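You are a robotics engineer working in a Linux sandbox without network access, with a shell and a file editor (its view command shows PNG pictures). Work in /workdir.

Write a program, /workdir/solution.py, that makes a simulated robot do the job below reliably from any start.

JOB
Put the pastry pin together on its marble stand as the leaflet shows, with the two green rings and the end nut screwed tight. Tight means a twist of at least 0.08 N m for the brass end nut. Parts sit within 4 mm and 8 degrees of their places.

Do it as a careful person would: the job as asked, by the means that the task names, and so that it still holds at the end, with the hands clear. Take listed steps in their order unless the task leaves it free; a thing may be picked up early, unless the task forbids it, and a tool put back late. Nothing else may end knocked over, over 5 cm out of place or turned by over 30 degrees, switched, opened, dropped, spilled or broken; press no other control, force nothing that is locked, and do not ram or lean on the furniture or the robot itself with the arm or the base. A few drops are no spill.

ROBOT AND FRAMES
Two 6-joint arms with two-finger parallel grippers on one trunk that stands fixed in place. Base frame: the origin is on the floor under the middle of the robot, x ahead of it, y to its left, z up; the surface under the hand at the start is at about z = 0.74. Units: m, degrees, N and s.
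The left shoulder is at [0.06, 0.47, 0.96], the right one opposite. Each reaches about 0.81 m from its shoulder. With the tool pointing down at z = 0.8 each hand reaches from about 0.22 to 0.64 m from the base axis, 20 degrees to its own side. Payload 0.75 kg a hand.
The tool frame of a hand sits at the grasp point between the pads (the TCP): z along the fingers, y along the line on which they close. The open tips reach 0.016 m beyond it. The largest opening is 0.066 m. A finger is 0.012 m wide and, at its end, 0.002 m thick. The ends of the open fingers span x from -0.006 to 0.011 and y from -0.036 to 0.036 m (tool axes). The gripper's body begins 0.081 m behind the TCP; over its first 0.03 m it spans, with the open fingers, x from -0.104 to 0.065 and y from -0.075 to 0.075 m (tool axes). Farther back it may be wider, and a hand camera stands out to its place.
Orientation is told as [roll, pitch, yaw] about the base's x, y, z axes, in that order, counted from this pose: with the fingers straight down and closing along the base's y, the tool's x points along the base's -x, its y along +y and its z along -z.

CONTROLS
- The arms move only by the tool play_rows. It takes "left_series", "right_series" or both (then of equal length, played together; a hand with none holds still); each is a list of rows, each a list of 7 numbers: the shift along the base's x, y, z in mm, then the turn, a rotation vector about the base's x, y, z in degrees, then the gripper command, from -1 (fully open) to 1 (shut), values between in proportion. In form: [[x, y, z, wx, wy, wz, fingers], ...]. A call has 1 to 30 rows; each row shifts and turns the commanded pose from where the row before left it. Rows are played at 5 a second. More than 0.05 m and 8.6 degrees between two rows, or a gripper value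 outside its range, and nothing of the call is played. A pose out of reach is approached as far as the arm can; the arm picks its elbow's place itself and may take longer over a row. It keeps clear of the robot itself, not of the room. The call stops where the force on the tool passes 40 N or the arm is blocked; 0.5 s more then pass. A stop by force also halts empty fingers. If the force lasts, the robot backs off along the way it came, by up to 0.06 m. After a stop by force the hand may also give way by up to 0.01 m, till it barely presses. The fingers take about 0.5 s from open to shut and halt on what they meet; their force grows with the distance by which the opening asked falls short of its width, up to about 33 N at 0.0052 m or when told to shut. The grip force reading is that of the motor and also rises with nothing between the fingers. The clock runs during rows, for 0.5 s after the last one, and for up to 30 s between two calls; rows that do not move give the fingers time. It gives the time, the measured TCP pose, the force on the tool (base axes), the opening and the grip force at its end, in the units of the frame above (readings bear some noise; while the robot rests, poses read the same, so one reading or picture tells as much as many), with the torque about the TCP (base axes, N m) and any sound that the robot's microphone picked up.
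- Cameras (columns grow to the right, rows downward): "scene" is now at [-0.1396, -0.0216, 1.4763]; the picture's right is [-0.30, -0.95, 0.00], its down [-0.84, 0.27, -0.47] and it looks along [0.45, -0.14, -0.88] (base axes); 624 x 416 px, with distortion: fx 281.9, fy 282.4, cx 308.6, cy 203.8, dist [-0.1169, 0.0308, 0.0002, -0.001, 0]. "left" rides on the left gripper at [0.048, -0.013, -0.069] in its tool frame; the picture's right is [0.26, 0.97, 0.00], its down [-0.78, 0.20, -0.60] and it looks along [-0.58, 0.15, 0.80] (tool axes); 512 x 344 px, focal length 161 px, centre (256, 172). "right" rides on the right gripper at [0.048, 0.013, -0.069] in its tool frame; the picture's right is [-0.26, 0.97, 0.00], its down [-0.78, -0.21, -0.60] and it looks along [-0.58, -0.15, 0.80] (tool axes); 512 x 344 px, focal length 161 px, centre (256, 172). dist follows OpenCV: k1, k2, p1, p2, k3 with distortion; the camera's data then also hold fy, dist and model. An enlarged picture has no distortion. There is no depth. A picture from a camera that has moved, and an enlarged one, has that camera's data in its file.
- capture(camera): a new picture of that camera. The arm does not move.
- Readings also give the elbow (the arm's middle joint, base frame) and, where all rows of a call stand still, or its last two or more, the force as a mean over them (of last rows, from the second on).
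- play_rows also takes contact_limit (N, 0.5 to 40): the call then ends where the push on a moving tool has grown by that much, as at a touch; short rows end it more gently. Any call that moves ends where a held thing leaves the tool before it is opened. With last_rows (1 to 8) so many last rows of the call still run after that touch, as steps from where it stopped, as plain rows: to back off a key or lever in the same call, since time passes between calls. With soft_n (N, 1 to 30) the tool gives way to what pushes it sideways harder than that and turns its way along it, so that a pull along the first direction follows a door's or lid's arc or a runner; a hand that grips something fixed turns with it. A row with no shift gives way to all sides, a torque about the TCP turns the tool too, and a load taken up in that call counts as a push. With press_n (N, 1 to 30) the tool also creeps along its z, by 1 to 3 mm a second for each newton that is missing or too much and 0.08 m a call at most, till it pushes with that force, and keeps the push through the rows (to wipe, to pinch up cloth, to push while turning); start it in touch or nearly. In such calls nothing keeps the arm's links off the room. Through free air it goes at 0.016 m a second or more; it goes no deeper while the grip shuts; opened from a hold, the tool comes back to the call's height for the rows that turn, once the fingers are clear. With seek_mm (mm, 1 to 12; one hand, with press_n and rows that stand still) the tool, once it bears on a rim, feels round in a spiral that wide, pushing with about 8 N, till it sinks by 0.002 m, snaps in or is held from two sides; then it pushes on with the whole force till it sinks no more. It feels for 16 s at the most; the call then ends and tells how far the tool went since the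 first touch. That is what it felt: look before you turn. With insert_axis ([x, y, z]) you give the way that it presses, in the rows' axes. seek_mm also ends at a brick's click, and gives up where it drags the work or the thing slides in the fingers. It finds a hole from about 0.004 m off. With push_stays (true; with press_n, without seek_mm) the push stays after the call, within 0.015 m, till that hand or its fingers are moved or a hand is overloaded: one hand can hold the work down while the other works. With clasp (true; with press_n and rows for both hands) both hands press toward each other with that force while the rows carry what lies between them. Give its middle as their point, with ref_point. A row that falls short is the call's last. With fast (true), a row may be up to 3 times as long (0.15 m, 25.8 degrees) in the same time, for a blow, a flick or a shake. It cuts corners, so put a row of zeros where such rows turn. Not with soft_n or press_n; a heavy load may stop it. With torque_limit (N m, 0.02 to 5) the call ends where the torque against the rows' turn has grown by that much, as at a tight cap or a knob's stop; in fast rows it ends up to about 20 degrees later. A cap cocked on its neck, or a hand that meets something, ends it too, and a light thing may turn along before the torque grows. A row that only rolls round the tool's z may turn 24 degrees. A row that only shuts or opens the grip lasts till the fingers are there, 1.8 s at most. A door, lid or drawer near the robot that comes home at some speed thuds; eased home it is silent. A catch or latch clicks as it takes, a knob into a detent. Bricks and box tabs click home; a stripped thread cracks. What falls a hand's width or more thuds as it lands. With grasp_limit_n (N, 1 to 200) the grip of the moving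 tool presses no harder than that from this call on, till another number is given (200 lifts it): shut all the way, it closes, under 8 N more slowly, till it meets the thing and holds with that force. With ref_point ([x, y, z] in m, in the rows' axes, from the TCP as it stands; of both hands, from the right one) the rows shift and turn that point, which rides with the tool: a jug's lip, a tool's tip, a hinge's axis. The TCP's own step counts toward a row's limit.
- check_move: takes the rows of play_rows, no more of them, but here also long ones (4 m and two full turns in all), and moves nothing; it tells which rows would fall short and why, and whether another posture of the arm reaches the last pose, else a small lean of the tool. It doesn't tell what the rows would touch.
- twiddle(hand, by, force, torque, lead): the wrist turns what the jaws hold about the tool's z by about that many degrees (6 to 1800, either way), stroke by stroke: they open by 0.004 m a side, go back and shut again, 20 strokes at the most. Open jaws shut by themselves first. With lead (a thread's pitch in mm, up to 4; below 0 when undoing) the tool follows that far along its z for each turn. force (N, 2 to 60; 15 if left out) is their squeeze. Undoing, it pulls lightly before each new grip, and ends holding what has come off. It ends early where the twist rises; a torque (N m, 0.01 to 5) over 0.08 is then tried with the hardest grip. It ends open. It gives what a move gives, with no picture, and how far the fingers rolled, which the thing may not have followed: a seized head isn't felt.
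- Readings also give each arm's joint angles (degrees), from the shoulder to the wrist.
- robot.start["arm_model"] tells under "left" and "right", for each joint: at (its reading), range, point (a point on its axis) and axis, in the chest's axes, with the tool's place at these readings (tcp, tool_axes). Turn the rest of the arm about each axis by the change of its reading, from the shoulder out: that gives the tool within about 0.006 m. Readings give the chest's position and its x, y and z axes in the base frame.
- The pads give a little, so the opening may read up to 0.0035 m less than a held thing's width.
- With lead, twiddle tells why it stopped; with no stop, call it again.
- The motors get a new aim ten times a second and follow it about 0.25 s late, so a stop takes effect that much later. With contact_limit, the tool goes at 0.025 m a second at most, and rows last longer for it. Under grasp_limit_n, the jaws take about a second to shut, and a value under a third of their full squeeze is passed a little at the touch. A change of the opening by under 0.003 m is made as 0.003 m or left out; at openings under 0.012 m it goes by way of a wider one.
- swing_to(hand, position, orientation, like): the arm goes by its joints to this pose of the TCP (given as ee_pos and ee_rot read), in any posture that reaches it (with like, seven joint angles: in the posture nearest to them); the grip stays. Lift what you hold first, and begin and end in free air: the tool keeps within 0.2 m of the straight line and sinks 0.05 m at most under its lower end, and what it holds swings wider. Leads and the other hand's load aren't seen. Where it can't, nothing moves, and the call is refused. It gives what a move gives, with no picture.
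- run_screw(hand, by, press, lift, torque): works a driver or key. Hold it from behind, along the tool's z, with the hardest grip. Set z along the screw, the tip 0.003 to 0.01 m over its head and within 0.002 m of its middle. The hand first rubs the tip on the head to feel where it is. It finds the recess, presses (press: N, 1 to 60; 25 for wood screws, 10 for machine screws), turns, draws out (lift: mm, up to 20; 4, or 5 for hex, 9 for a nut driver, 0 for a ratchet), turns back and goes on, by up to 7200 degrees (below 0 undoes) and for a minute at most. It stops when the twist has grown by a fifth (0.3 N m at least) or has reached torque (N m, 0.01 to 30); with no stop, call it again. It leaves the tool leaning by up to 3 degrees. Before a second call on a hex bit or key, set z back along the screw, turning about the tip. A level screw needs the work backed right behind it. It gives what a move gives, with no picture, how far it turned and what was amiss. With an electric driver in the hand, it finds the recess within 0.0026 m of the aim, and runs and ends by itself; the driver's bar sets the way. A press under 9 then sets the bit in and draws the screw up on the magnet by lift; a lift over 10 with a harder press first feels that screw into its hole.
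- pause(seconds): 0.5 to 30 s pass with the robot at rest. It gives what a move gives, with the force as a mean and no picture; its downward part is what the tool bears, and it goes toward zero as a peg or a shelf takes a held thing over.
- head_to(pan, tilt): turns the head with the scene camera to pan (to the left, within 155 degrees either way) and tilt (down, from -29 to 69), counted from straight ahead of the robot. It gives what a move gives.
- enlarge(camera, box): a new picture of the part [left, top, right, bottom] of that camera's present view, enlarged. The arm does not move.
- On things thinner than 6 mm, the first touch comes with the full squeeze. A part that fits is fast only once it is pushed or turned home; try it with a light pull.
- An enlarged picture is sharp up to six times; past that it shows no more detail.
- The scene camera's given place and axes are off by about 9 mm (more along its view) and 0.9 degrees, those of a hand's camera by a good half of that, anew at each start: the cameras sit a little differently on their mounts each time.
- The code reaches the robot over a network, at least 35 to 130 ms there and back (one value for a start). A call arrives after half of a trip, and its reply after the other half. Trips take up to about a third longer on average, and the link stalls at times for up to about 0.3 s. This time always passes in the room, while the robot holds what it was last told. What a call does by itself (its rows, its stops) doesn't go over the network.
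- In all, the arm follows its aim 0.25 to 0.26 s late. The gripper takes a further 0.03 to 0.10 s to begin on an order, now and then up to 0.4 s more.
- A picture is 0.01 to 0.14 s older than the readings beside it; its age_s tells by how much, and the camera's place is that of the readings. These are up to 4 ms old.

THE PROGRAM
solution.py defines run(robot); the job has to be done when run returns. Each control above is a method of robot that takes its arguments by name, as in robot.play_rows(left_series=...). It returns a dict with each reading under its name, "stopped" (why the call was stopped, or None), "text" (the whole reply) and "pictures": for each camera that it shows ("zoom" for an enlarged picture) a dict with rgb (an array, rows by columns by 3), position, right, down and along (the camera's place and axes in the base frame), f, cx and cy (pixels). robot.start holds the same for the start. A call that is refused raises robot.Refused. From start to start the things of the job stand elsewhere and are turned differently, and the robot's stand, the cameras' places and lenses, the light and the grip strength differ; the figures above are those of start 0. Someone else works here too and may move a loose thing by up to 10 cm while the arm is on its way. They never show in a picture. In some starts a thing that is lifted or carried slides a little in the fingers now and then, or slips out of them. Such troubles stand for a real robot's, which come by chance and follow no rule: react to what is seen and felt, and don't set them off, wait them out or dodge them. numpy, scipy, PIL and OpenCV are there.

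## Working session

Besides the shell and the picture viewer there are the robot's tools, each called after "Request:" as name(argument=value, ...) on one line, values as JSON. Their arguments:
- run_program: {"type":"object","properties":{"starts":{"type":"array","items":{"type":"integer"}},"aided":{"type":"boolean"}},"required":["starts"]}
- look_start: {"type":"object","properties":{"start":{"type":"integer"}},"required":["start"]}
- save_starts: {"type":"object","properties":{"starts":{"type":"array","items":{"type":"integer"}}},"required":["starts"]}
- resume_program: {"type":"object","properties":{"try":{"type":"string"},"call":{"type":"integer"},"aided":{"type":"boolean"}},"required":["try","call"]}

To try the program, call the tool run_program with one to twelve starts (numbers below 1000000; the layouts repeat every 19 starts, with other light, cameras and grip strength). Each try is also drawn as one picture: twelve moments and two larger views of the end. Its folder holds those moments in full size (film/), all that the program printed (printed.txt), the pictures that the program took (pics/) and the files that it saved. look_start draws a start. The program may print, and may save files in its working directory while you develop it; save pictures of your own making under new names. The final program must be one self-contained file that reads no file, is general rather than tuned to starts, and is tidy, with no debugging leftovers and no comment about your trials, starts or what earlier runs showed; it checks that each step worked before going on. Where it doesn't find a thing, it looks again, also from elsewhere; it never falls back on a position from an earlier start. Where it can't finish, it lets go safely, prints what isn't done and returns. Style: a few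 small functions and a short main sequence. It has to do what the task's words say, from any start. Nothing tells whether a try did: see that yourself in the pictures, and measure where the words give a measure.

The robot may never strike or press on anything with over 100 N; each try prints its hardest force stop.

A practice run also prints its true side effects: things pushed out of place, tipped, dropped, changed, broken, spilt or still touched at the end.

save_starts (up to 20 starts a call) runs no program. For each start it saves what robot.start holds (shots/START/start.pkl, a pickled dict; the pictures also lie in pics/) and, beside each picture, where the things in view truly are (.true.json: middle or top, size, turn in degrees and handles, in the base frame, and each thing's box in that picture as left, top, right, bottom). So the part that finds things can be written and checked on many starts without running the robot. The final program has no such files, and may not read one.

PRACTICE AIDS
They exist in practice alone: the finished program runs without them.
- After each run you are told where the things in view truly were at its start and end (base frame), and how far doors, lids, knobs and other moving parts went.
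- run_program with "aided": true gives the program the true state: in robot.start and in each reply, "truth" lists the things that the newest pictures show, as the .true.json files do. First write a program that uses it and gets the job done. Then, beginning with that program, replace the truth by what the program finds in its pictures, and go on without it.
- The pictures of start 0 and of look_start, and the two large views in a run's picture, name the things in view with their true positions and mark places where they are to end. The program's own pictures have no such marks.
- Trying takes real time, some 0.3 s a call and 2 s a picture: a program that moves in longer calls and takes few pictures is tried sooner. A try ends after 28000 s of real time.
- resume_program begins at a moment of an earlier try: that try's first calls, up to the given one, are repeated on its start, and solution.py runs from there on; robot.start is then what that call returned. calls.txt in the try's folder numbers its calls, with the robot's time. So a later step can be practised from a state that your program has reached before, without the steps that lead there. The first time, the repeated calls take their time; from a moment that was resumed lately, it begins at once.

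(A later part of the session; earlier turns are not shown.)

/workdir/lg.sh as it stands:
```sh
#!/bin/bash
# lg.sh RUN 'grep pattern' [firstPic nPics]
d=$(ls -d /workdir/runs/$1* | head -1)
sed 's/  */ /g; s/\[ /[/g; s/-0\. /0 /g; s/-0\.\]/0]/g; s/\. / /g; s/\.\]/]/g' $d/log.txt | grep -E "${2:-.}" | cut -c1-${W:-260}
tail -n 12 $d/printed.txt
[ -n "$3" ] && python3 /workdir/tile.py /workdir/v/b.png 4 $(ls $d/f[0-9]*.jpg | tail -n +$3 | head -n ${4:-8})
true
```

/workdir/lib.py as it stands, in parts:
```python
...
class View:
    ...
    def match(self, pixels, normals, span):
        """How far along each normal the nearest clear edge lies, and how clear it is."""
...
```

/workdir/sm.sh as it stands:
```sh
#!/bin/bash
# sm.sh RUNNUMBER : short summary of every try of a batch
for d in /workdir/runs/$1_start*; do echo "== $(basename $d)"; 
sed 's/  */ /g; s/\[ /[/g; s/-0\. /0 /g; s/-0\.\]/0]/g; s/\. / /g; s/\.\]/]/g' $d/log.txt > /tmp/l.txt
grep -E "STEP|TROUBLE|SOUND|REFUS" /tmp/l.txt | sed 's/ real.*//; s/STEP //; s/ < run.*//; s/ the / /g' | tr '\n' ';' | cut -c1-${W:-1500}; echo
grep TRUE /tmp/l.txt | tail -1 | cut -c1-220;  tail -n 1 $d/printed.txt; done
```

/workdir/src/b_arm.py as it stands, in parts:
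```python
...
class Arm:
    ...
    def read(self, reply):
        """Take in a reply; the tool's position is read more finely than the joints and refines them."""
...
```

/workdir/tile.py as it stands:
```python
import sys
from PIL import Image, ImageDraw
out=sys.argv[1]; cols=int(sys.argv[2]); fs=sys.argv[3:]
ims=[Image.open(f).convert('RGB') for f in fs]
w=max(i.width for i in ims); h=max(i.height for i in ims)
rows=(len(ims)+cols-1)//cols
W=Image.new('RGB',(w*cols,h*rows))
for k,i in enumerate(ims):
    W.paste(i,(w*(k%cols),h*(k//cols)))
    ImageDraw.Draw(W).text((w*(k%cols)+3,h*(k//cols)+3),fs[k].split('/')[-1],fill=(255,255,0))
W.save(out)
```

```bash
cd /workdir && ./sm.sh 036; ./lg.sh 036_start22 'twist|SEATED|DRAG|STEP|TROUBLE' | cut -c1-160 | tr '\n' ';' | cut -c1-3500
```

```text
== 036_start20
[44] lay barrel on stand;[75] fit left ring;[140] fit right ring;[184] fit axle;[250] TROUBLE axle does not go home @ push_home < fit_axle;[267] centre barrel;[291] fit right ring;

[291] TRUE [0.528, -0.07, 0.762] 90.0 | barrel [0 0 0] t90 | green [0 -13 -94] t90 | green [-1 -46 103] t0 | axle [0 -1 -4] t90 | loose [148 -15 227] t0 | brass [87 -41 238] t0
ValueError: min() iterable argument is empty
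== 036_start22
[46] move loose handle aside;[72] lay barrel on stand;[101] fit left ring;[162] fit right ring;[206] fit axle;[280] centre barrel;[303] centre barrel;[329] fit loose handle;[375] screw nut tight;[585] centre barrel;[607] None;

[607] TRUE [0.518, -0.02, 0.762] 98.0 | barrel [0 0 -1] t90 | green [0 -1 -85] t90 | green [0 -1 84] t90 | axle [0 -1 4] t90 | loose [1 -2 125] t90 | brass [2 -1 169] t90
The pin is together; the nut took a twist of 0.21 N m.
== 036_start24
[44] move end nut aside;[65] lay barrel on stand;[90] fit left ring;[152] fit right ring;[193] centre barrel;[215] fit axle;[230] TROUBLE left hand does not see axle @ see_axle < line_up < insert_axle < fit_axle;[242] fit axle;[248] TROUBLE left hand does not see axle @ see_axle < line_up < insert_axle < fit_axle;[261] fit axle;[267] TROUBLE left hand does not see axle @ see_axle < line_up < insert_axle < fit_axle;[279] fit axle;[285] TROUBLE left hand does not see axle @ see_axle < line_up < insert_axle < fit_axle;[297] fit axle;[303] TROUBLE left hand does not see axle @ see_axle < line_up < insert_axle < fit_axle;[315] fit axle;[321] TROUBLE left hand does not see axle @ see_axle < line_up < insert_axle < fit_axle;[333] fit axle;[339] TROUBLE left hand does not see axle @ see_axle < line_up < insert_axle < fit_axle;[351] fit axle;[357] TROUBLE left hand does not see axle @ see_axle < line_up < insert_axle < fit_axle;[369] fit axle;[375] TROUBLE left hand does not see axle @ see_axle < line_up < insert_axle < fit_axle;

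[369] TRUE [0.468, 0.091, 0.762] 85.0 | barrel [0 0 0] t90 | green [0 -1 -84] t90 | green [-7 -22 93] t81 | axle [37 227 -565] t89 | loose [170 -15 158] t0 | brass [96 -41 235] t0
Not done: fit the axle, and the steps after it.
== 036_start26
[42] move loose handle aside;[68] move end nut aside;[94] lay barrel on stand;[122] fit left ring;[170] TROUBLE green ring has not gone onto its seat @ check_seated < check_seated < fit_ring;[181] SOUND ['heard: thud'];[181] TROUBLE left arm was stopped: stopped in row 21 (left hand): held thing left tool; commanded pose is now measured one @ play < follow < travel < go_home < withdraw < hands_home;[192] fit left ring;[231] fit right ring;[273] fit axle;[288] TROUBLE left hand does not see axle @ see_axle < line_up < insert_axle < fit_axle;[300] fit axle;[306] TROUBLE left hand does not see axle @ see_axle < line_up < insert_axle < fit_axle;[318] fit axle;[379] fit loose handle;[423] screw nut tight;[615] TROUBLE right arm was stopped: stopped in row 23 (left hand): held thing left tool; commanded pose is now measured one @ play < follow < swing < turn < cturn < fit_nut;[633] screw nut tight;[755] None;

[755] TRUE [0.449, -0.035, 0.762] 89.0 | barrel [0 0 -2] t90 | green [-1 -1 -86] t90 | green [0 -1 83] t90 | axle [0 -1 3] t90 | loose [1 -2 124] t90 | brass [1 -1 168] t90
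The pin is together; the nut took a twist of 0.16 N m.
[46] STEP move the loose handle aside real 127s;[72] STEP lay the barrel on the stand real 180s;[101] STEP fit the left ring real 226s;[146] SEATED green ring [-0.8 -0.3 0 ] 3.5;[162] STEP fit the right ring real 354s;[190] SEATED green ring [-0.7 0.7 -0.4] 3.5;[206] STEP fit the axle real 451s;[245] SEATED axle [1.2 -1.1 239.7] 250;[248] SEATED axle [1.6 -1.9 49.6] 70;[264] DRAG right [-7.2 50.1 0.3] [-6 48.6 -0.5];[280] STEP centre the barrel real 637s;[292] DRAG right [-1.6 11.5 0 ] [-0.6 11.6 -0.1];[303] STEP centre the barrel real 676s;[318] DRAG right [1.3 -9.5 0 ] [1.2 -11 -0.1];[329] STEP fit the loose handle real 720s;[355] SEATED loose handle [-1 -0.9 -18.7] -11;[358] DRAG left [2.2 -15.2 -0.1] [2.2 -14.7 -0.5];[375] STEP screw the nut tight real 853s;[413] twist 60 0.07;[417] twist 60 0.01;[421] twist 60 0.04;[425] twist 60 0.02;[429] twist 60 0.06;[433] twist 60 0.05;[437] twist 60 0.06;[441] twist 60 -0.03;[446] DRAG left [1.5 -13.8 -0.6] [2.5 -14.1 -0.5];[450] twist 60 0.03;[454] twist 60 0.02;[458] twist 60 0.01;[462] twist 60 0.03;[466] twist 60 0.01;[470] twist 60 0.09;[474] twist 60 0.06;[476] DRAG left [-1.6 1.1 -0.9] [-1.8 0.9 -0.6];[480] twist 60 0.04;[484] twist 60 0.04;[488] twist 60 0.0;[492] twist 60 0.01;[496] twist 60 0.03;[500] twist 60 -0.01;[504] twist 60 0.03;[508] twist 60 0.0;[512] twist 60 -0.01;[516] twist 60 0.02;[520] twist 60 -0.02;[524] twist 60 0.05;[528] twist 60 -0.0;[532] twist 60 0.07;[536] twist 60 0.05;[540] twist 60 0.04;[544] twist 60 0.04;[548] twist 60 0.04;[552] twist 60 0.06;[556] twist 60 0.0;[560] twist 60 0.1;[564] twist 60 0.23;[568] twist 60 0.21;[569] SEATED end nut [-0.3 0.3 1.5] 2.5;[585] STEP centre the barrel real 1747s;[596] DRAG right [-0.3 2.3 0 ] [-0.1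 1.7 -0.1];[607] STEP None real 1782s;The pin is together; the nut took a twist of 0.21 N m.;
```

```bash
cd /workdir && ./lg.sh 036_start26 'twist|SEATED|DRAG|STEP|TROUBLE|fingers left' | cut -c1-160 | sed 's/\[[0-9]*\] twist 90//' | tr '\n' ';' | cut -c1-4500; ls runs | tail -20; ls runs/036_start26 | head -30
```

```text
[42] STEP move the loose handle aside real 132s;[54] fingers left 0 -> 23.2 33.3;[68] STEP move the end nut aside real 179s;[80] fingers left 0 -> 25.8 33.2;[94] STEP lay the barrel on the stand real 218s;[122] STEP fit the left ring real 261s;[146] fingers left 0 -> 54.5 33.2;[170] TROUBLE the green ring has not gone onto its seat @ check_seated < check_seated < fit_ring < run < run < <module>;[170] SEATED green ring [-1 -0.7 4.8] 3.5;[181] TROUBLE the left arm was stopped: stopped in row 21 (left hand): the held thing left the tool; the commanded pose is now the measured one @ play < follow ;[192] STEP fit the left ring real 411s;[199] fingers left 0 -> 54.1 33.3;[215] SEATED green ring [-0.3 -0.2 0 ] 3.5;[231] STEP fit the right ring real 493s;[257] SEATED green ring [0.5 -0.1 0 ] 3.5;[273] STEP fit the axle real 573s;[288] TROUBLE the left hand does not see the axle @ see_axle < line_up < insert_axle < fit_axle < run < run;[300] STEP fit the axle real 627s;[306] TROUBLE the left hand does not see the axle @ see_axle < line_up < insert_axle < fit_axle < run < run;[318] STEP fit the axle real 666s;[345] SEATED axle [-0.3 -0.4 240.6] 250;[348] SEATED axle [-0.6 -0.3 49.2] 70;[363] DRAG right [-0.1 49.5 0 ] [-0.5 48.8 -0.5];[379] STEP fit the loose handle real 804s;[396] fingers left 0 -> 23.7 33.0;[403] SEATED loose handle [-0.3 -0.1 -21.2] -11;[406] DRAG left [0.1 -15.9 0 ] [0.6 -16.2 -0.8];[423] STEP screw the nut tight real 929s;[444] fingers left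 0 -> 26.0 33.4;[457] twist 100 0.06;[461] twist 100 0.08;[465] twist 100 0.01;[469] twist 100 0.03;[473] twist 100 0.03;[479] DRAG left [-0.9 -12.9 1.8] [0.7 -14.3 0.3];[483] twist 100 0.06;[485] DRAG left [-1.8 1.9 1 ] [-1.6 2.9 0.4];[489] twist 100 0.03;[493] twist 100 0.05;[497] twist 100 0.02;[501] twist 100 0.02;[505] twist 100 0.07;[509] twist 100 0.01;[513] twist 100 0.05;[517] twist 100 0.05;[521] twist 100 -0.0;[525] twist 100 0.03;[529] twist 100 0.0;[533] twist 100 0.02;[537] twist 100 0.07;[541] twist 100 0.0;[545] twist 100 0.06;[549] twist 100 0.07;[553] twist 100 0.05;[557] twist 100 0.1;[561] twist 100 0.08;[565] twist 100 0.11;[569] twist 100 0.14;[573] twist 100 0.13;[577] twist 100 0.09;[581] twist 100 0.09;[585] twist 100 0.12;[589] twist 100 0.12;[593] twist 100 0.13;[597] twist 100 0.2;[601] twist 100 0.12;[605] twist 100 0.05;[609] twist 100 0.23;[613] DRAG left [-1.1 1 -1.8] [-0.4 1 -1.5];[615] TROUBLE the right arm was stopped: stopped in row 23 (left hand): the held thing left the tool; the commanded pose is now the measured one @ play < follow;[633] STEP screw the nut tight real 2297s;[653] fingers left 0 -> 26.0 33.0;[658] twist 100 0.16;[662] twist 100 -0.03;[666] twist 100 0.05;[670] twist 100 0.05;[674] twist 100 0.11;[678] twist 100 0.14;[682] twist 100 0.04;[686] twist 100 0.12;[690] twist 100 0.17;[694] twist 100 0.13;[698] twist 100 0.14;[702] twist 100 0.13;[706] twist 100 0.11;[710] twist 100 0.14;[714] twist 100 0.15;[718] twist 100 0.13;[722] twist 100 0.09;[726] twist 100 0.09;[730] twist 100 0.12;[734] twist 100 0.16;[738] twist 100 0.17;[739] SEATED end nut [0 0 0.8] 2.5;[755] STEP None real 3036s;While trying to fit the left ring: the green ring has not gone onto its seat.;While trying to fit the left ring: the left arm was stopped: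 stopped in row 21 (left hand): the held thing left the tool; the commanded pose is now the measured;While trying to fit the axle: the left hand does not see the axle.;While trying to fit the axle: the left hand does not see the axle.;While trying to screw the nut tight: the right arm was stopped: stopped in row 23 (left hand): the held thing left the tool; the commanded pose is now the measu;The pin is together; the nut took a twist of 0.16 N m.;
024_start0
025_start0
026_start0
027_start0
028_start0
029_start0
030_start0
031_start0
032_start2
033_start13
033_start6
033_start8
034_start8
035_start8
036_start20
036_start22
036_start24
036_start26
037_start24
038_start24
c122.pkl
c192.pkl
c231.pkl
c273.pkl
c300.pkl
c318.pkl
c379.pkl
c42.pkl
c423.pkl
c633.pkl
c68.pkl
c755.pkl
c94.pkl
calls.txt
f001.jpg
f002.jpg
f003.jpg
f004.jpg
f005.jpg
f006.jpg
f007.jpg
f008.jpg
f009.jpg
f010.jpg
f011.jpg
f012.jpg
f013.jpg
f014.jpg
f015.jpg
f016.jpg
```

```bash
cd /workdir && ls runs/036_start26 | grep -v -E '^f[0-9]|^c[0-9]'; cat runs/036_start26/printed.txt | tail; tail -5 runs/036_start26/calls.txt | cut -c1-200; grep -A1 -E '^(55[3-9]|56[0-9]) ' runs/036_start22/raw.txt | cut -c1-900 | head -20
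```

```text
calls.txt
film
film.png
log.txt
pics
printed.txt
raw.txt
solution.py
While trying to fit the left ring: the green ring has not gone onto its seat.
While trying to fit the left ring: the left arm was stopped: stopped in row 21 (left hand): the held thing left the tool; the commanded pose is now the measured one.
While trying to fit the axle: the left hand does not see the axle.
While trying to fit the axle: the left hand does not see the axle.
While trying to screw the nut tight: the right arm was stopped: stopped in row 23 (left hand): the held thing left the tool; the commanded pose is now the measured one.
The pin is together; the nut took a twist of 0.16 N m.
751 1688.1 s swing_to
752 1688.1 s enlarge
753 1688.2 s enlarge
754 1688.6 s enlarge
755 1689.4 s capture
553 play_rows {'right_series': (3, [[0, 0, 0, 0, 0, 0, 1.0], [0, 0, 0, 0, 0, 0, 1.0]])} 
    time_s: 1092.7 | left_ee_pos: [0.4998, 0.157, 0.8039] | left_ee_rot: [0.4, -56.5, -81.1] | left_ft_force: [-0.2, -0.1, -1.8] | left_mean force: [-0.1, -0.41, -1.39] | left_torque: [0.01, 0.08, 0.02] | left_gripper_width: 0.0249 | left_grasp_force: 33.0 | left_joint angles: [19.8, 42.0, 0.0, 97.8, 86.3, 46.8, -129.6] | left_elbow: [0.2901, 0.3869, 1.1431] | right_ee_pos: [0.5326, -0.18, 0.7864] | right_ee_rot: [-52.3, -0.9, 88.4] | right_ft_force: [0.7, 0.5, 0.8] | right_mean force: [0.94, 0.12, 2.26] | right_torque: [0.13, -0.06, -0.09] | right_gripper_width: 0.024 | right_grasp_force: 33.5 | right_joint angles: [42.9, 41.7, 0.0, 100.2, -97.4, 33.6, 40.3] | right_elbow: [0.239, -0.3041, 1.1442] | right joints allow a turn about the tool's z of: [130.0, -210.0] | chest position: [-0.0001, -0.0, 0.9599] | chest axes: [[1.0, 0.0, 0.0], [0.0, 1.0, 0.0], [0.0, 0.0, 1.0]] | head pan, tilt:
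554 play_rows {'right_series': (15, [[8.0, 2.0, 14.5, 1.49, -1.11, -0.47, 1.0], [0.4, 3.0, 2.5, -0.03, 4.85, 0.9, 1.0]])} 
    time_s: 1096.2 | left_ee_pos: [0.4997, 0.157, 0.8038] | left_ee_rot: [0.3, -56.5, -81.1] | left_ft_force: [-1.3, 0.8, -1.5] | left_mean force: [0.09, -0.03, -1.04] | left_torque: [0.08, 0.05, -0.01] | left_gripper_width: 0.0249 | left_grasp_force: 32.6 | left_joint angles: [19.8, 42.0, 0.0, 97.8, 86.3, 46.8, -129.6] | left_elbow: [0.2901, 0.3869, 1.1431] | right_ee_pos: [0.5367, -0.1557, 0.7973] | right_ee_rot: [6.9, -0.7, 96.4] | right_ft_force: [-16.6, -10.1, 1.3] | right_mean force: [-14.7, -9.13, 1.54] | right_torque: [0.01, -0.17, -0.06] | right_gripper_width: 0.024 | right_grasp_force: 33.1 | right_joint angles: [32.2, 63.3, 0.0, 35.5, 3.6, 87.1, -64.8] | right_elbow: [0.3101, -0.313, 1.042] | right joints allow a turn about the tool's z of: [240.0, -110.0] | chest position: [-0.0001, -0.0, 0.9599] | chest axes: [[1.0, 0.0, 0.0], [0.0, 1.0, 0.0], [0.0, 0.0, 1.0]] | head pan, ti
555 play_rows {'right_series': (3, [[0, 0, 0, 0, 0, 0, -0.21212121212121215], [0, 0, 0, 0, 0, 0, -0.21212121212121215]])} 
    time_s: 1097.6 | left_ee_pos: [0.4997, 0.157, 0.8038] | left_ee_rot: [0.3, -56.5, -81.1] | left_ft_force: [-0.2, 0.6, 0.2] | left_mean force: [0.11, -0.23, -0.87] | left_torque: [0.03, 0.02, -0.07] | left_gripper_width: 0.0249 | left_grasp_force: 33.3 | left_joint angles: [19.8, 42.0, 0.0, 97.8, 86.3, 46.8, -129.6] | left_elbow: [0.2901, 0.3869, 1.1431] | right_ee_pos: [0.5363, -0.1552, 0.7974] | right_ee_rot: [7.0, -0.9, 96.4] | right_ft_force: [-12.0, -7.2, 0.5] | right_mean force: [-12.52, -7.57, 1.19] | right_torque: [0.0, -0.1, -0.06] | right_gripper_width: 0.0399 | right_grasp_force: 0.0 | right_joint angles: [32.1, 63.3, 0.0, 35.4, 3.8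, 87.2, -64.8] | right_elbow: [0.3099, -0.3129, 1.0411] | right joints allow a turn about the tool's z of: [240.0, -110.0] | chest position: [-0.0001, -0.0, 0.9599] | chest axes: [[1.0, 0.0, 0.0], [0.0, 1.0, 0.0], [0.0, 0.0, 1.0]] | head pan, til
556 play_rows {'right_series': (15, [[-3.4, 4.0, 5.4, 0.2, -0.24, 0.46, -0.21212121212121215], [0.3, -0.6, 1.3, 0.31, -5.26, -1.36, -0.21212121212121215]])} 
    time_s: 1101.2 | left_ee_pos: [0.4998, 0.157, 0.8038] | left_ee_rot: [0.4, -56.5, -81.1] | left_ft_force: [0.2, -0.9, -1.9] | left_torque: [0.05, 0.03, -0.05] | left_gripper_width: 0.0249 | left_grasp_force: 32.9 | left_joint angles: [19.8, 42.0, 0.0, 97.8, 86.3, 46.8, -129.6] | left_elbow: [0.2901, 0.3869, 1.1431] | right_ee_pos: [0.533, -0.1795, 0.7876] | right_ee_rot: [-52.0, -0.7, 88.9] | right_ft_force: [1.9, 0.8, 3.2] | right_torque: [0.06, 0.14, 0.15] | right_gripper_width: 0.0399 | right_grasp_force: 0.1 | right_joint angles: [42.8, 41.5, 0.0, 100.1, -97.0, 33.1, 39.3] | right_elbow: [0.239, -0.3049, 1.145] | right joints allow a turn about the tool's z of: [130.0, -210.0] | chest position: [-0.0001, -0.0, 0.9599] | chest axes: [[1.0, 0.0, 0.0], [0.0, 1.0, 0.0], [0.0, 0.0, 1.0]] | head pan, tilt: [0.1, 46.0]
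557 play_rows {'right_series': (3, [[0, 0, 0, 0, 0, 0, 1.0], [0, 0, 0, 0, 0, 0, 1.0]])} 
    time_s: 1102.6 | left_ee_pos: [0.4997, 0.157, 0.8038] | left_ee_rot: [0.3, -56.5, -81.1] | left_ft_force: [0.2, 0.0, -1.7] | left_mean force: [0.12, 0.15, -1.63] | left_torque: [0.04, 0.09, 0.02] | left_gripper_width: 0.0249 | left_grasp_force: 33.1 | left_joint angles: [19.8, 42.0, 0.0, 97.8, 86.3, 46.8, -129.6] | left_elbow: [0.2901, 0.3869, 1.1431] | right_ee_pos: [0.5319, -0.18, 0.7859] | right_ee_rot: [-52.2, -0.6, 88.5] | right_ft_force: [1.1, -1.7, 3.7] | right_mean force: [0.71, -0.7, 3.6] | right_torque: [0.2, 0.16, 0.06] | right_gripper_width: 0.024 | right_grasp_force: 32.8 | right_joint angles: [43.0, 41.7, 0.0, 100.1, -97.0, 33.7, 39.7] | right_elbow: [0.239, -0.3039, 1.144] | right joints allow a turn about the tool's z of: [130.0, -210.0] | chest position: [-0.0001, -0.0, 0.9599] | chest axes: [[1.0, 0.0, 0.0], [0.0, 1.0, 0.0], [0.0, 0.0, 1.0]] | head pan, tilt: [0.1, 
558 play_rows {'right_series': (15, [[7.5, 1.6, 13.6, 1.16, -1.27, -0.66, 1.0], [1.0, 2.8, 2.8, 0.26, 4.77, 0.78, 1.0]])} 
    time_s: 1106.2 | left_ee_pos: [0.4996, 0.1569, 0.8038] | left_ee_rot: [0.3, -56.5, -81.1] | left_ft_force: [0.9, -0.4, -2.1] | left_mean force: [0.3, 0.33, -0.83] | left_torque: [0.08, 0.12, -0.12] | left_gripper_width: 0.0249 | left_grasp_force: 32.8 | left_joint angles: [19.8, 42.0, 0.0, 97.8, 86.3, 46.9, -129.6] | left_elbow: [0.2901, 0.3869, 1.1431] | right_ee_pos: [0.5363, -0.1555, 0.7976] | right_ee_rot: [6.9, -0.3, 96.3] | right_ft_force: [-16.3, -9.7, 0.4] | right_mean force: [-14.14, -9.03, 1.28] | right_torque: [0.0, -0.33, 0.05] | right_gripper_width: 0.024 | right_grasp_force: 33.4 | right_joint angles: [32.3, 63.6, 0.0, 34.9, 3.2, 87.6, -64.4] | right_elbow: [0.3099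, -0.312, 1.0402] | right joints allow a turn about the tool's z of: [240.0, -110.0] | chest position: [-0.0001, -0.0, 0.9599] | chest axes: [[1.0, 0.0, -0.0001], [0.0, 1.0, 0.0], [0.0001, 0.0, 1.0]] | head pa
559 play_rows {'right_series': (3, [[0, 0, 0, 0, 0, 0, -0.21212121212121215], [0, 0, 0, 0, 0, 0, -0.21212121212121215]])} 
    time_s: 1107.6 | left_ee_pos: [0.4996, 0.1569, 0.8038] | left_ee_rot: [0.3, -56.5, -81.1] | left_ft_force: [-0.6, 0.1, -0.8] | left_mean force: [0.28, 0.0, -1.14] | left_torque: [0.08, 0.02, -0.02] | left_gripper_width: 0.0249 | left_grasp_force: 32.6 | left_joint angles: [19.8, 42.0, 0.0, 97.8, 86.3, 46.8, -129.6] | left_elbow: [0.2901, 0.3869, 1.1431] | right_ee_pos: [0.5353, -0.1557, 0.7966] | right_ee_rot: [7.2, -0.3, 96.3] | right_ft_force: [-16.3, -10.1, 2.2] | right_mean force: [-7.86, -4.54, 1.3] | right_torque: [0.09, -0.08, -0.04] | right_gripper_width: 0.0399 | right_grasp_force: 0.0 | right_joint angles: [32.3, 63.6, 0.0, 35.0, 3.4, 87.7, -64.4] | right_elbow: [0.3099, -0.312, 1.0402] | right joints allow a turn about the tool's z of: [240.0, -110.0] | chest position: [-0.0001, -0.0, 0.9599] | chest axes: [[1.0, 0.0, 0.0], [0.0, 1.0, 0.0], [0.0, 0.0, 1.0]] | head pan, til
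560 play_rows {'right_series': (15, [[-4.2, 3.5, 4.6, -0.41, -0.09, 0.3, -0.21212121212121215], [1.2, -0.1, 2.1, 0.93, -5.44, -1.11, -0.21212121212121215]])} 
    time_s: 1111.2 | left_ee_pos: [0.4997, 0.157, 0.8039] | left_ee_rot: [0.4, -56.5, -81.1] | left_ft_force: [0.2, 0.0, -0.8] | left_mean force: [-0.02, 0.29, -0.85] | left_torque: [0.04, 0.02, -0.03] | left_gripper_width: 0.0249 | left_grasp_force: 33.2 | left_joint angles: [19.8, 42.0, 0.0, 97.8, 86.3, 46.8, -129.6] | left_elbow: [0.2901, 0.3869, 1.1431] | right_ee_pos: [0.5328, -0.1799, 0.7873] | right_ee_rot: [-52.4, -0.7, 88.3] | right_ft_force: [2.4, 1.5, 2.6] | right_mean force: [1.8, 0.8, 2.99] | right_torque: [0.01, 0.11, 0.1] | right_gripper_width: 0.0399 | right_grasp_force: 0.0 | right_joint angles: [43.0, 41.6, 0.0, 100.1, -97.1, 33.8, 40.0] | right_elbow: [0.238, -0.304, 1.1449] | right joints allow a turn about the tool's z of: [130.0, -210.0] | chest position: [-0.0001, -0.0, 0.9599] | chest axes: [[1.0, 0.0, 0.0], [0.0, 1.0, 0.0], [0.0, 0.0, 1.0]] | head pan, tilt: [0.1
561 play_rows {'right_series': (3, [[0, 0, 0, 0, 0, 0, 1.0], [0, 0, 0, 0, 0, 0, 1.0]])} 
    time_s: 1112.6 | left_ee_pos: [0.4998, 0.157, 0.8039] | left_ee_rot: [0.3, -56.5, -81.1] | left_ft_force: [-0.8, -0.4, -1.5] | left_mean force: [0.07, 0.07, -1.44] | left_torque: [-0.01, 0.06, 0.06] | left_gripper_width: 0.0249 | left_grasp_force: 32.7 | left_joint angles: [19.8, 42.0, 0.0, 97.8, 86.3, 46.8, -129.6] | left_elbow: [0.2901, 0.3869, 1.1431] | right_ee_pos: [0.532, -0.1801, 0.7865] | right_ee_rot: [-52.3, -0.8, 88.3] | right_ft_force: [-0.1, -0.5, 2.4] | right_mean force: [0.94, -0.13, 2.86] | right_torque: [0.13, 0.04, -0.05] | right_gripper_width: 0.024 | right_grasp_force: 32.8 | right_joint angles: [43.0, 41.7, 0.0, 100.1,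 -97.0, 33.8, 40.0] | right_elbow: [0.238, -0.304, 1.1441] | right joints allow a turn about the tool's z of: [130.0, -210.0] | chest position: [-0.0001, -0.0, 0.9599] | chest axes: [[1.0, 0.0, 0.0], [0.0, 1.0, 0.0], [0.0, 0.0, 1.0]] | head pan, til
562 play_rows {'right_series': (15, [[7.8, 1.7, 14.6, 1.4, -1.1, -0.5, 1.0], [1.0, 2.9, 2.3, 0.05, 4.82, 1.02, 1.0]])} 
    time_s: 1116.2 | left_ee_pos: [0.4995, 0.1568, 0.8038] | left_ee_rot: [-0.1, -56.5, -80.6] | left_ft_force: [0.4, -0.3, -1.6] | left_mean force: [-0.02, 0.22, -0.8] | left_torque: [0.08, 0.3, -0.08] | left_gripper_width: 0.0249 | left_grasp_force: 32.8 | left_joint angles: [19.8, 42.0, 0.0, 97.8, 86.3, 46.9, -129.3] | left_elbow: [0.2901, 0.3869, 1.1431] | right_ee_pos: [0.5366, -0.1554, 0.7967] | right_ee_rot: [6.5, -0.2, 96.1] | right_ft_force: [-18.5, -9.6, 0.3] | right_mean force: [-14.78, -8.93, 0.75] | right_torque: [0.07, -0.46, -0.05] | right_gripper_width: 0.0237 | right_grasp_force: 33.1 | right_joint angles: [32.4, 63.2, 0.0, 35.7, 3.0, 86.8, -64.1] | right_elbow: [0.3091, -0.3122, 1.0421] | right joints allow a turn about the tool's z of: [240.0, -110.0] | chest position: [-0.0001, -0.0, 0.9599] | chest axes: [[1.0, 0.0, 0.0], [0.0, 1.0, 0.0], [0.0, 0.0, 1.0]] | head pan,
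```

```bash
cd /workdir && cat > an4.py <<'E'
import re,sys,ast,numpy as np
from scipy.spatial.transform import Rotation as R
d=sys.argv[1]; yaw=float(sys.argv[2]); cx,cy=float(sys.argv[3]),float(sys.argv[4])
L=open(d+'/raw.txt').read().split('\n'); C={}
for i,l in enumerate(L):
    m=re.match(r'(\d+) (\w+) ',l)
    if m:
        r={}
        for f in L[i+1].split(' | '):
            if ': ' in f:
                k,v=f.strip().split(': ',1)
                try: r[k]=np.array(ast.literal_eval(v))
                except Exception: pass
        C[int(m.group(1))]=r
ax=np.array([np.cos(np.radians(yaw)),np.sin(np.radians(yaw)),0]); o=np.array([cx,cy,0.79])
def tq(r,s): return (r[s+'_torque']+np.cross(r[s+'_ee_pos']-o,r[s+'_ft_force']))@ax
def rot(r,s): return R.from_euler('xyz',r[s+'_ee_rot'],degrees=True)
first=None
for l in open(d+'/log.txt'):
    m=re.match(r'\[(\d+)\] twist \d+ (\S+)',l)
    if m:
        n=int(m.group(1)); s,e,op,b=[C[n-3+k] for k in range(4)]
        first=first or e
        print(n,m.group(2),'Lt shut/end/open/back',*[f'{tq(x,"left"):5.2f}' for x in (s,e,op,b)],'| Rt',*[f'{x["right_torque"]@ax:5.2f}' for x in (e,op)],'| Lrot',*[f'{(rot(x,"left")*rot(s,"left").inv()).as_rotvec(degrees=True)@ax:4.1f}' for x in (e,op,b)],'| Rrot',*[f'{(rot(x,"right")*rot(first,"right").inv()).as_rotvec(degrees=True)@ax:4.1f}' for x in (e,op)],'w',e['left_gripper_width'],e['right_gripper_width'])
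E
python3 an4.py runs/036_start22 98 0.518 -0.02 | tail -8; python3 an4.py runs/036_start26 89 0.449 -0.035 | sed -n '14,44p'
```

```text
540 0.04 Lt shut/end/open/back  0.10  0.06  0.01  0.02 | Rt -0.19 -0.13 | Lrot  0.1  0.0  0.0 | Rrot -0.2  0.5 w 0.0249 0.024
544 0.04 Lt shut/end/open/back  0.06  0.06  0.03  0.02 | Rt -0.22 -0.07 | Lrot  0.0  0.0  0.0 | Rrot  0.2  0.3 w 0.0249 0.024
548 0.04 Lt shut/end/open/back  0.05  0.06  0.01  0.02 | Rt -0.21 -0.03 | Lrot  0.0  0.0  0.0 | Rrot  0.3  0.4 w 0.0249 0.024
552 0.06 Lt shut/end/open/back  0.02  0.07  0.01  0.01 | Rt -0.19 -0.07 | Lrot -0.0 -0.0 -0.0 | Rrot -0.0  0.2 w 0.0249 0.024
556 0.0 Lt shut/end/open/back  0.09  0.03  0.01  0.04 | Rt -0.17 -0.10 | Lrot  0.1  0.1  0.0 | Rrot  0.2  0.3 w 0.0249 0.024
560 0.1 Lt shut/end/open/back  0.10  0.13  0.01  0.02 | Rt -0.33 -0.09 | Lrot  0.0  0.0 -0.1 | Rrot  0.2  0.5 w 0.0249 0.024
564 0.23 Lt shut/end/open/back  0.06  0.30  0.12  0.05 | Rt -0.47  0.01 | Lrot  0.2  0.2  0.2 | Rrot -0.2 -0.1 w 0.0249 0.0237
568 0.21 Lt shut/end/open/back  0.21  0.30  0.08  0.10 | Rt -0.45  0.08 | Lrot  0.1  0.0  0.0 | Rrot  0.1  0.1 w 0.0249 0.024
517 0.05 Lt shut/end/open/back  0.11  0.04  0.02 -0.01 | Rt -0.18 -0.12 | Lrot -0.1 -0.1  0.0 | Rrot -0.0  0.5 w 0.026 0.0239
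521 -0.0 Lt shut/end/open/back  0.03 -0.01  0.01  0.00 | Rt -0.23 -0.10 | Lrot  0.0  0.0  0.0 | Rrot  0.1  0.3 w 0.026 0.0237
525 0.03 Lt shut/end/open/back  0.00  0.03  0.01 -0.01 | Rt -0.18 -0.08 | Lrot -0.0 -0.0 -0.0 | Rrot  0.2  0.6 w 0.026 0.0239
529 0.0 Lt shut/end/open/back -0.02  0.02  0.00  0.02 | Rt -0.21 -0.03 | Lrot  0.0  0.0  0.0 | Rrot  0.1  0.9 w 0.026 0.0239
533 0.02 Lt shut/end/open/back  0.06  0.04 -0.01  0.01 | Rt -0.24  0.12 | Lrot  0.0  0.0  0.0 | Rrot  0.4  0.4 w 0.026 0.0237
537 0.07 Lt shut/end/open/back  0.07  0.07 -0.04 -0.01 | Rt -0.21  0.02 | Lrot  0.0  0.0 -0.0 | Rrot -0.2 -0.2 w 0.026 0.0239
541 0.0 Lt shut/end/open/back  0.04  0.01 -0.01  0.02 | Rt -0.23 -0.13 | Lrot  0.0  0.0  0.0 | Rrot -0.1  0.3 w 0.026 0.0237
545 0.06 Lt shut/end/open/back  0.07  0.08  0.02  0.01 | Rt -0.21  0.06 | Lrot  0.0  0.0  0.0 | Rrot -0.3  0.0 w 0.026 0.0239
549 0.07 Lt shut/end/open/back  0.09  0.14  0.06  0.05 | Rt -0.42  0.07 | Lrot  0.1  0.1  0.1 | Rrot -0.4 -0.2 w 0.0251 0.0239
553 0.05 Lt shut/end/open/back  0.17  0.20  0.11  0.14 | Rt -0.32 -0.19 | Lrot  0.2  0.2  0.2 | Rrot  0.4  0.7 w 0.0251 0.0237
557 0.1 Lt shut/end/open/back  0.19  0.19  0.09  0.09 | Rt -0.27 -0.09 | Lrot  0.1  0.1  0.1 | Rrot  0.2  0.6 w 0.0251 0.0239
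561 0.08 Lt shut/end/open/back  0.20  0.19  0.17  0.11 | Rt -0.29 -0.12 | Lrot  0.1  0.1  0.1 | Rrot  0.4  0.8 w 0.0251 0.0237
565 0.11 Lt shut/end/open/back  0.12  0.21  0.11  0.09 | Rt -0.27  0.03 | Lrot  0.1  0.1  0.1 | Rrot  0.7  1.1 w 0.0251 0.0237
569 0.14 Lt shut/end/open/back  0.14  0.22  0.11  0.08 | Rt -0.25  0.10 | Lrot  0.0  0.0  0.0 | Rrot  0.2  0.2 w 0.0251 0.0237
573 0.13 Lt shut/end/open/back  0.18  0.24  0.16  0.11 | Rt -0.32 -0.17 | Lrot  0.1  0.1  0.1 | Rrot  0.1  0.5 w 0.0251 0.0237
577 0.09 Lt shut/end/open/back  0.21  0.22  0.12  0.12 | Rt -0.38 -0.14 | Lrot  0.0  0.0  0.0 | Rrot  0.2  0.6 w 0.0251 0.0239
581 0.09 Lt shut/end/open/back  0.20  0.25  0.14  0.16 | Rt -0.50  0.05 | Lrot  0.1  0.0  0.0 | Rrot -0.2  0.6 w 0.0253 0.0239
585 0.12 Lt shut/end/open/back  0.11  0.24  0.12  0.11 | Rt -0.27 -0.17 | Lrot -0.0 -0.0 -0.1 | Rrot -0.1  0.3 w 0.0251 0.0239
589 0.12 Lt shut/end/open/back  0.16  0.22  0.17  0.08 | Rt -0.30 -0.13 | Lrot  0.0  0.0  0.0 | Rrot  0.3  0.7 w 0.0251 0.0237
593 0.13 Lt shut/end/open/back  0.17  0.24  0.09  0.10 | Rt -0.31  0.12 | Lrot  0.0  0.0 -0.0 | Rrot  0.5  0.5 w 0.0253 0.0237
597 0.2 Lt shut/end/open/back  0.19  0.32  0.12  0.11 | Rt -0.52 -0.21 | Lrot  0.0  0.0 -0.0 | Rrot  0.1  0.4 w 0.0253 0.0239
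601 0.12 Lt shut/end/open/back  0.17  0.31  0.12  0.18 | Rt -0.50 -0.12 | Lrot  0.0  0.0 -0.1 | Rrot  0.0  0.2 w 0.0251 0.0239
605 0.05 Lt shut/end/open/back  0.15  0.14  0.07  0.08 | Rt -0.25  0.10 | Lrot  0.1  0.1  0.0 | Rrot  0.7  0.3 w 0.0251 0.0214
609 0.23 Lt shut/end/open/back  0.12  0.35  0.15  0.12 | Rt -0.52 -0.11 | Lrot  0.1  0.1  0.0 | Rrot -0.2  0.2 w 0.0251 0.0239
658 0.16 Lt shut/end/open/back  0.07  0.19  0.10  0.04 | Rt -0.40  0.03 | Lrot  0.2  0.1  0.1 | Rrot  0.2  0.4 w 0.0251 0.0237
662 -0.03 Lt shut/end/open/back  0.04  0.05  0.07  0.06 | Rt -0.18 -0.17 | Lrot  0.1  0.1  0.1 | Rrot  0.5  0.3 w 0.0251 0.0225
666 0.05 Lt shut/end/open/back  0.05  0.10  0.07  0.07 | Rt -0.43 -0.04 | Lrot  0.2  0.1  0.1 | Rrot  0.1  0.2 w 0.0251 0.0237
670 0.05 Lt shut/end/open/back  0.07  0.09  0.10  0.02 | Rt -0.23 -0.16 | Lrot  0.1  0.1  0.1 | Rrot  0.3  0.3 w 0.0251 0.0223
674 0.11 Lt shut/end/open/back  0.05  0.18  0.02  0.06 | Rt -0.47 -0.16 | Lrot  0.2  0.1  0.1 | Rrot  0.5  0.5 w 0.0251 0.0207
678 0.14 Lt shut/end/open/back  0.02  0.20  0.08  0.03 | Rt -0.47 -0.15 | Lrot  0.2  0.1  0.1 | Rrot -0.1  0.2 w 0.0251 0.0232
682 0.04 Lt shut/end/open/back  0.05  0.12  0.07  0.07 | Rt -0.40 -0.15 | Lrot  0.1  0.1  0.1 | Rrot  0.2  0.1 w 0.0251 0.0237
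```

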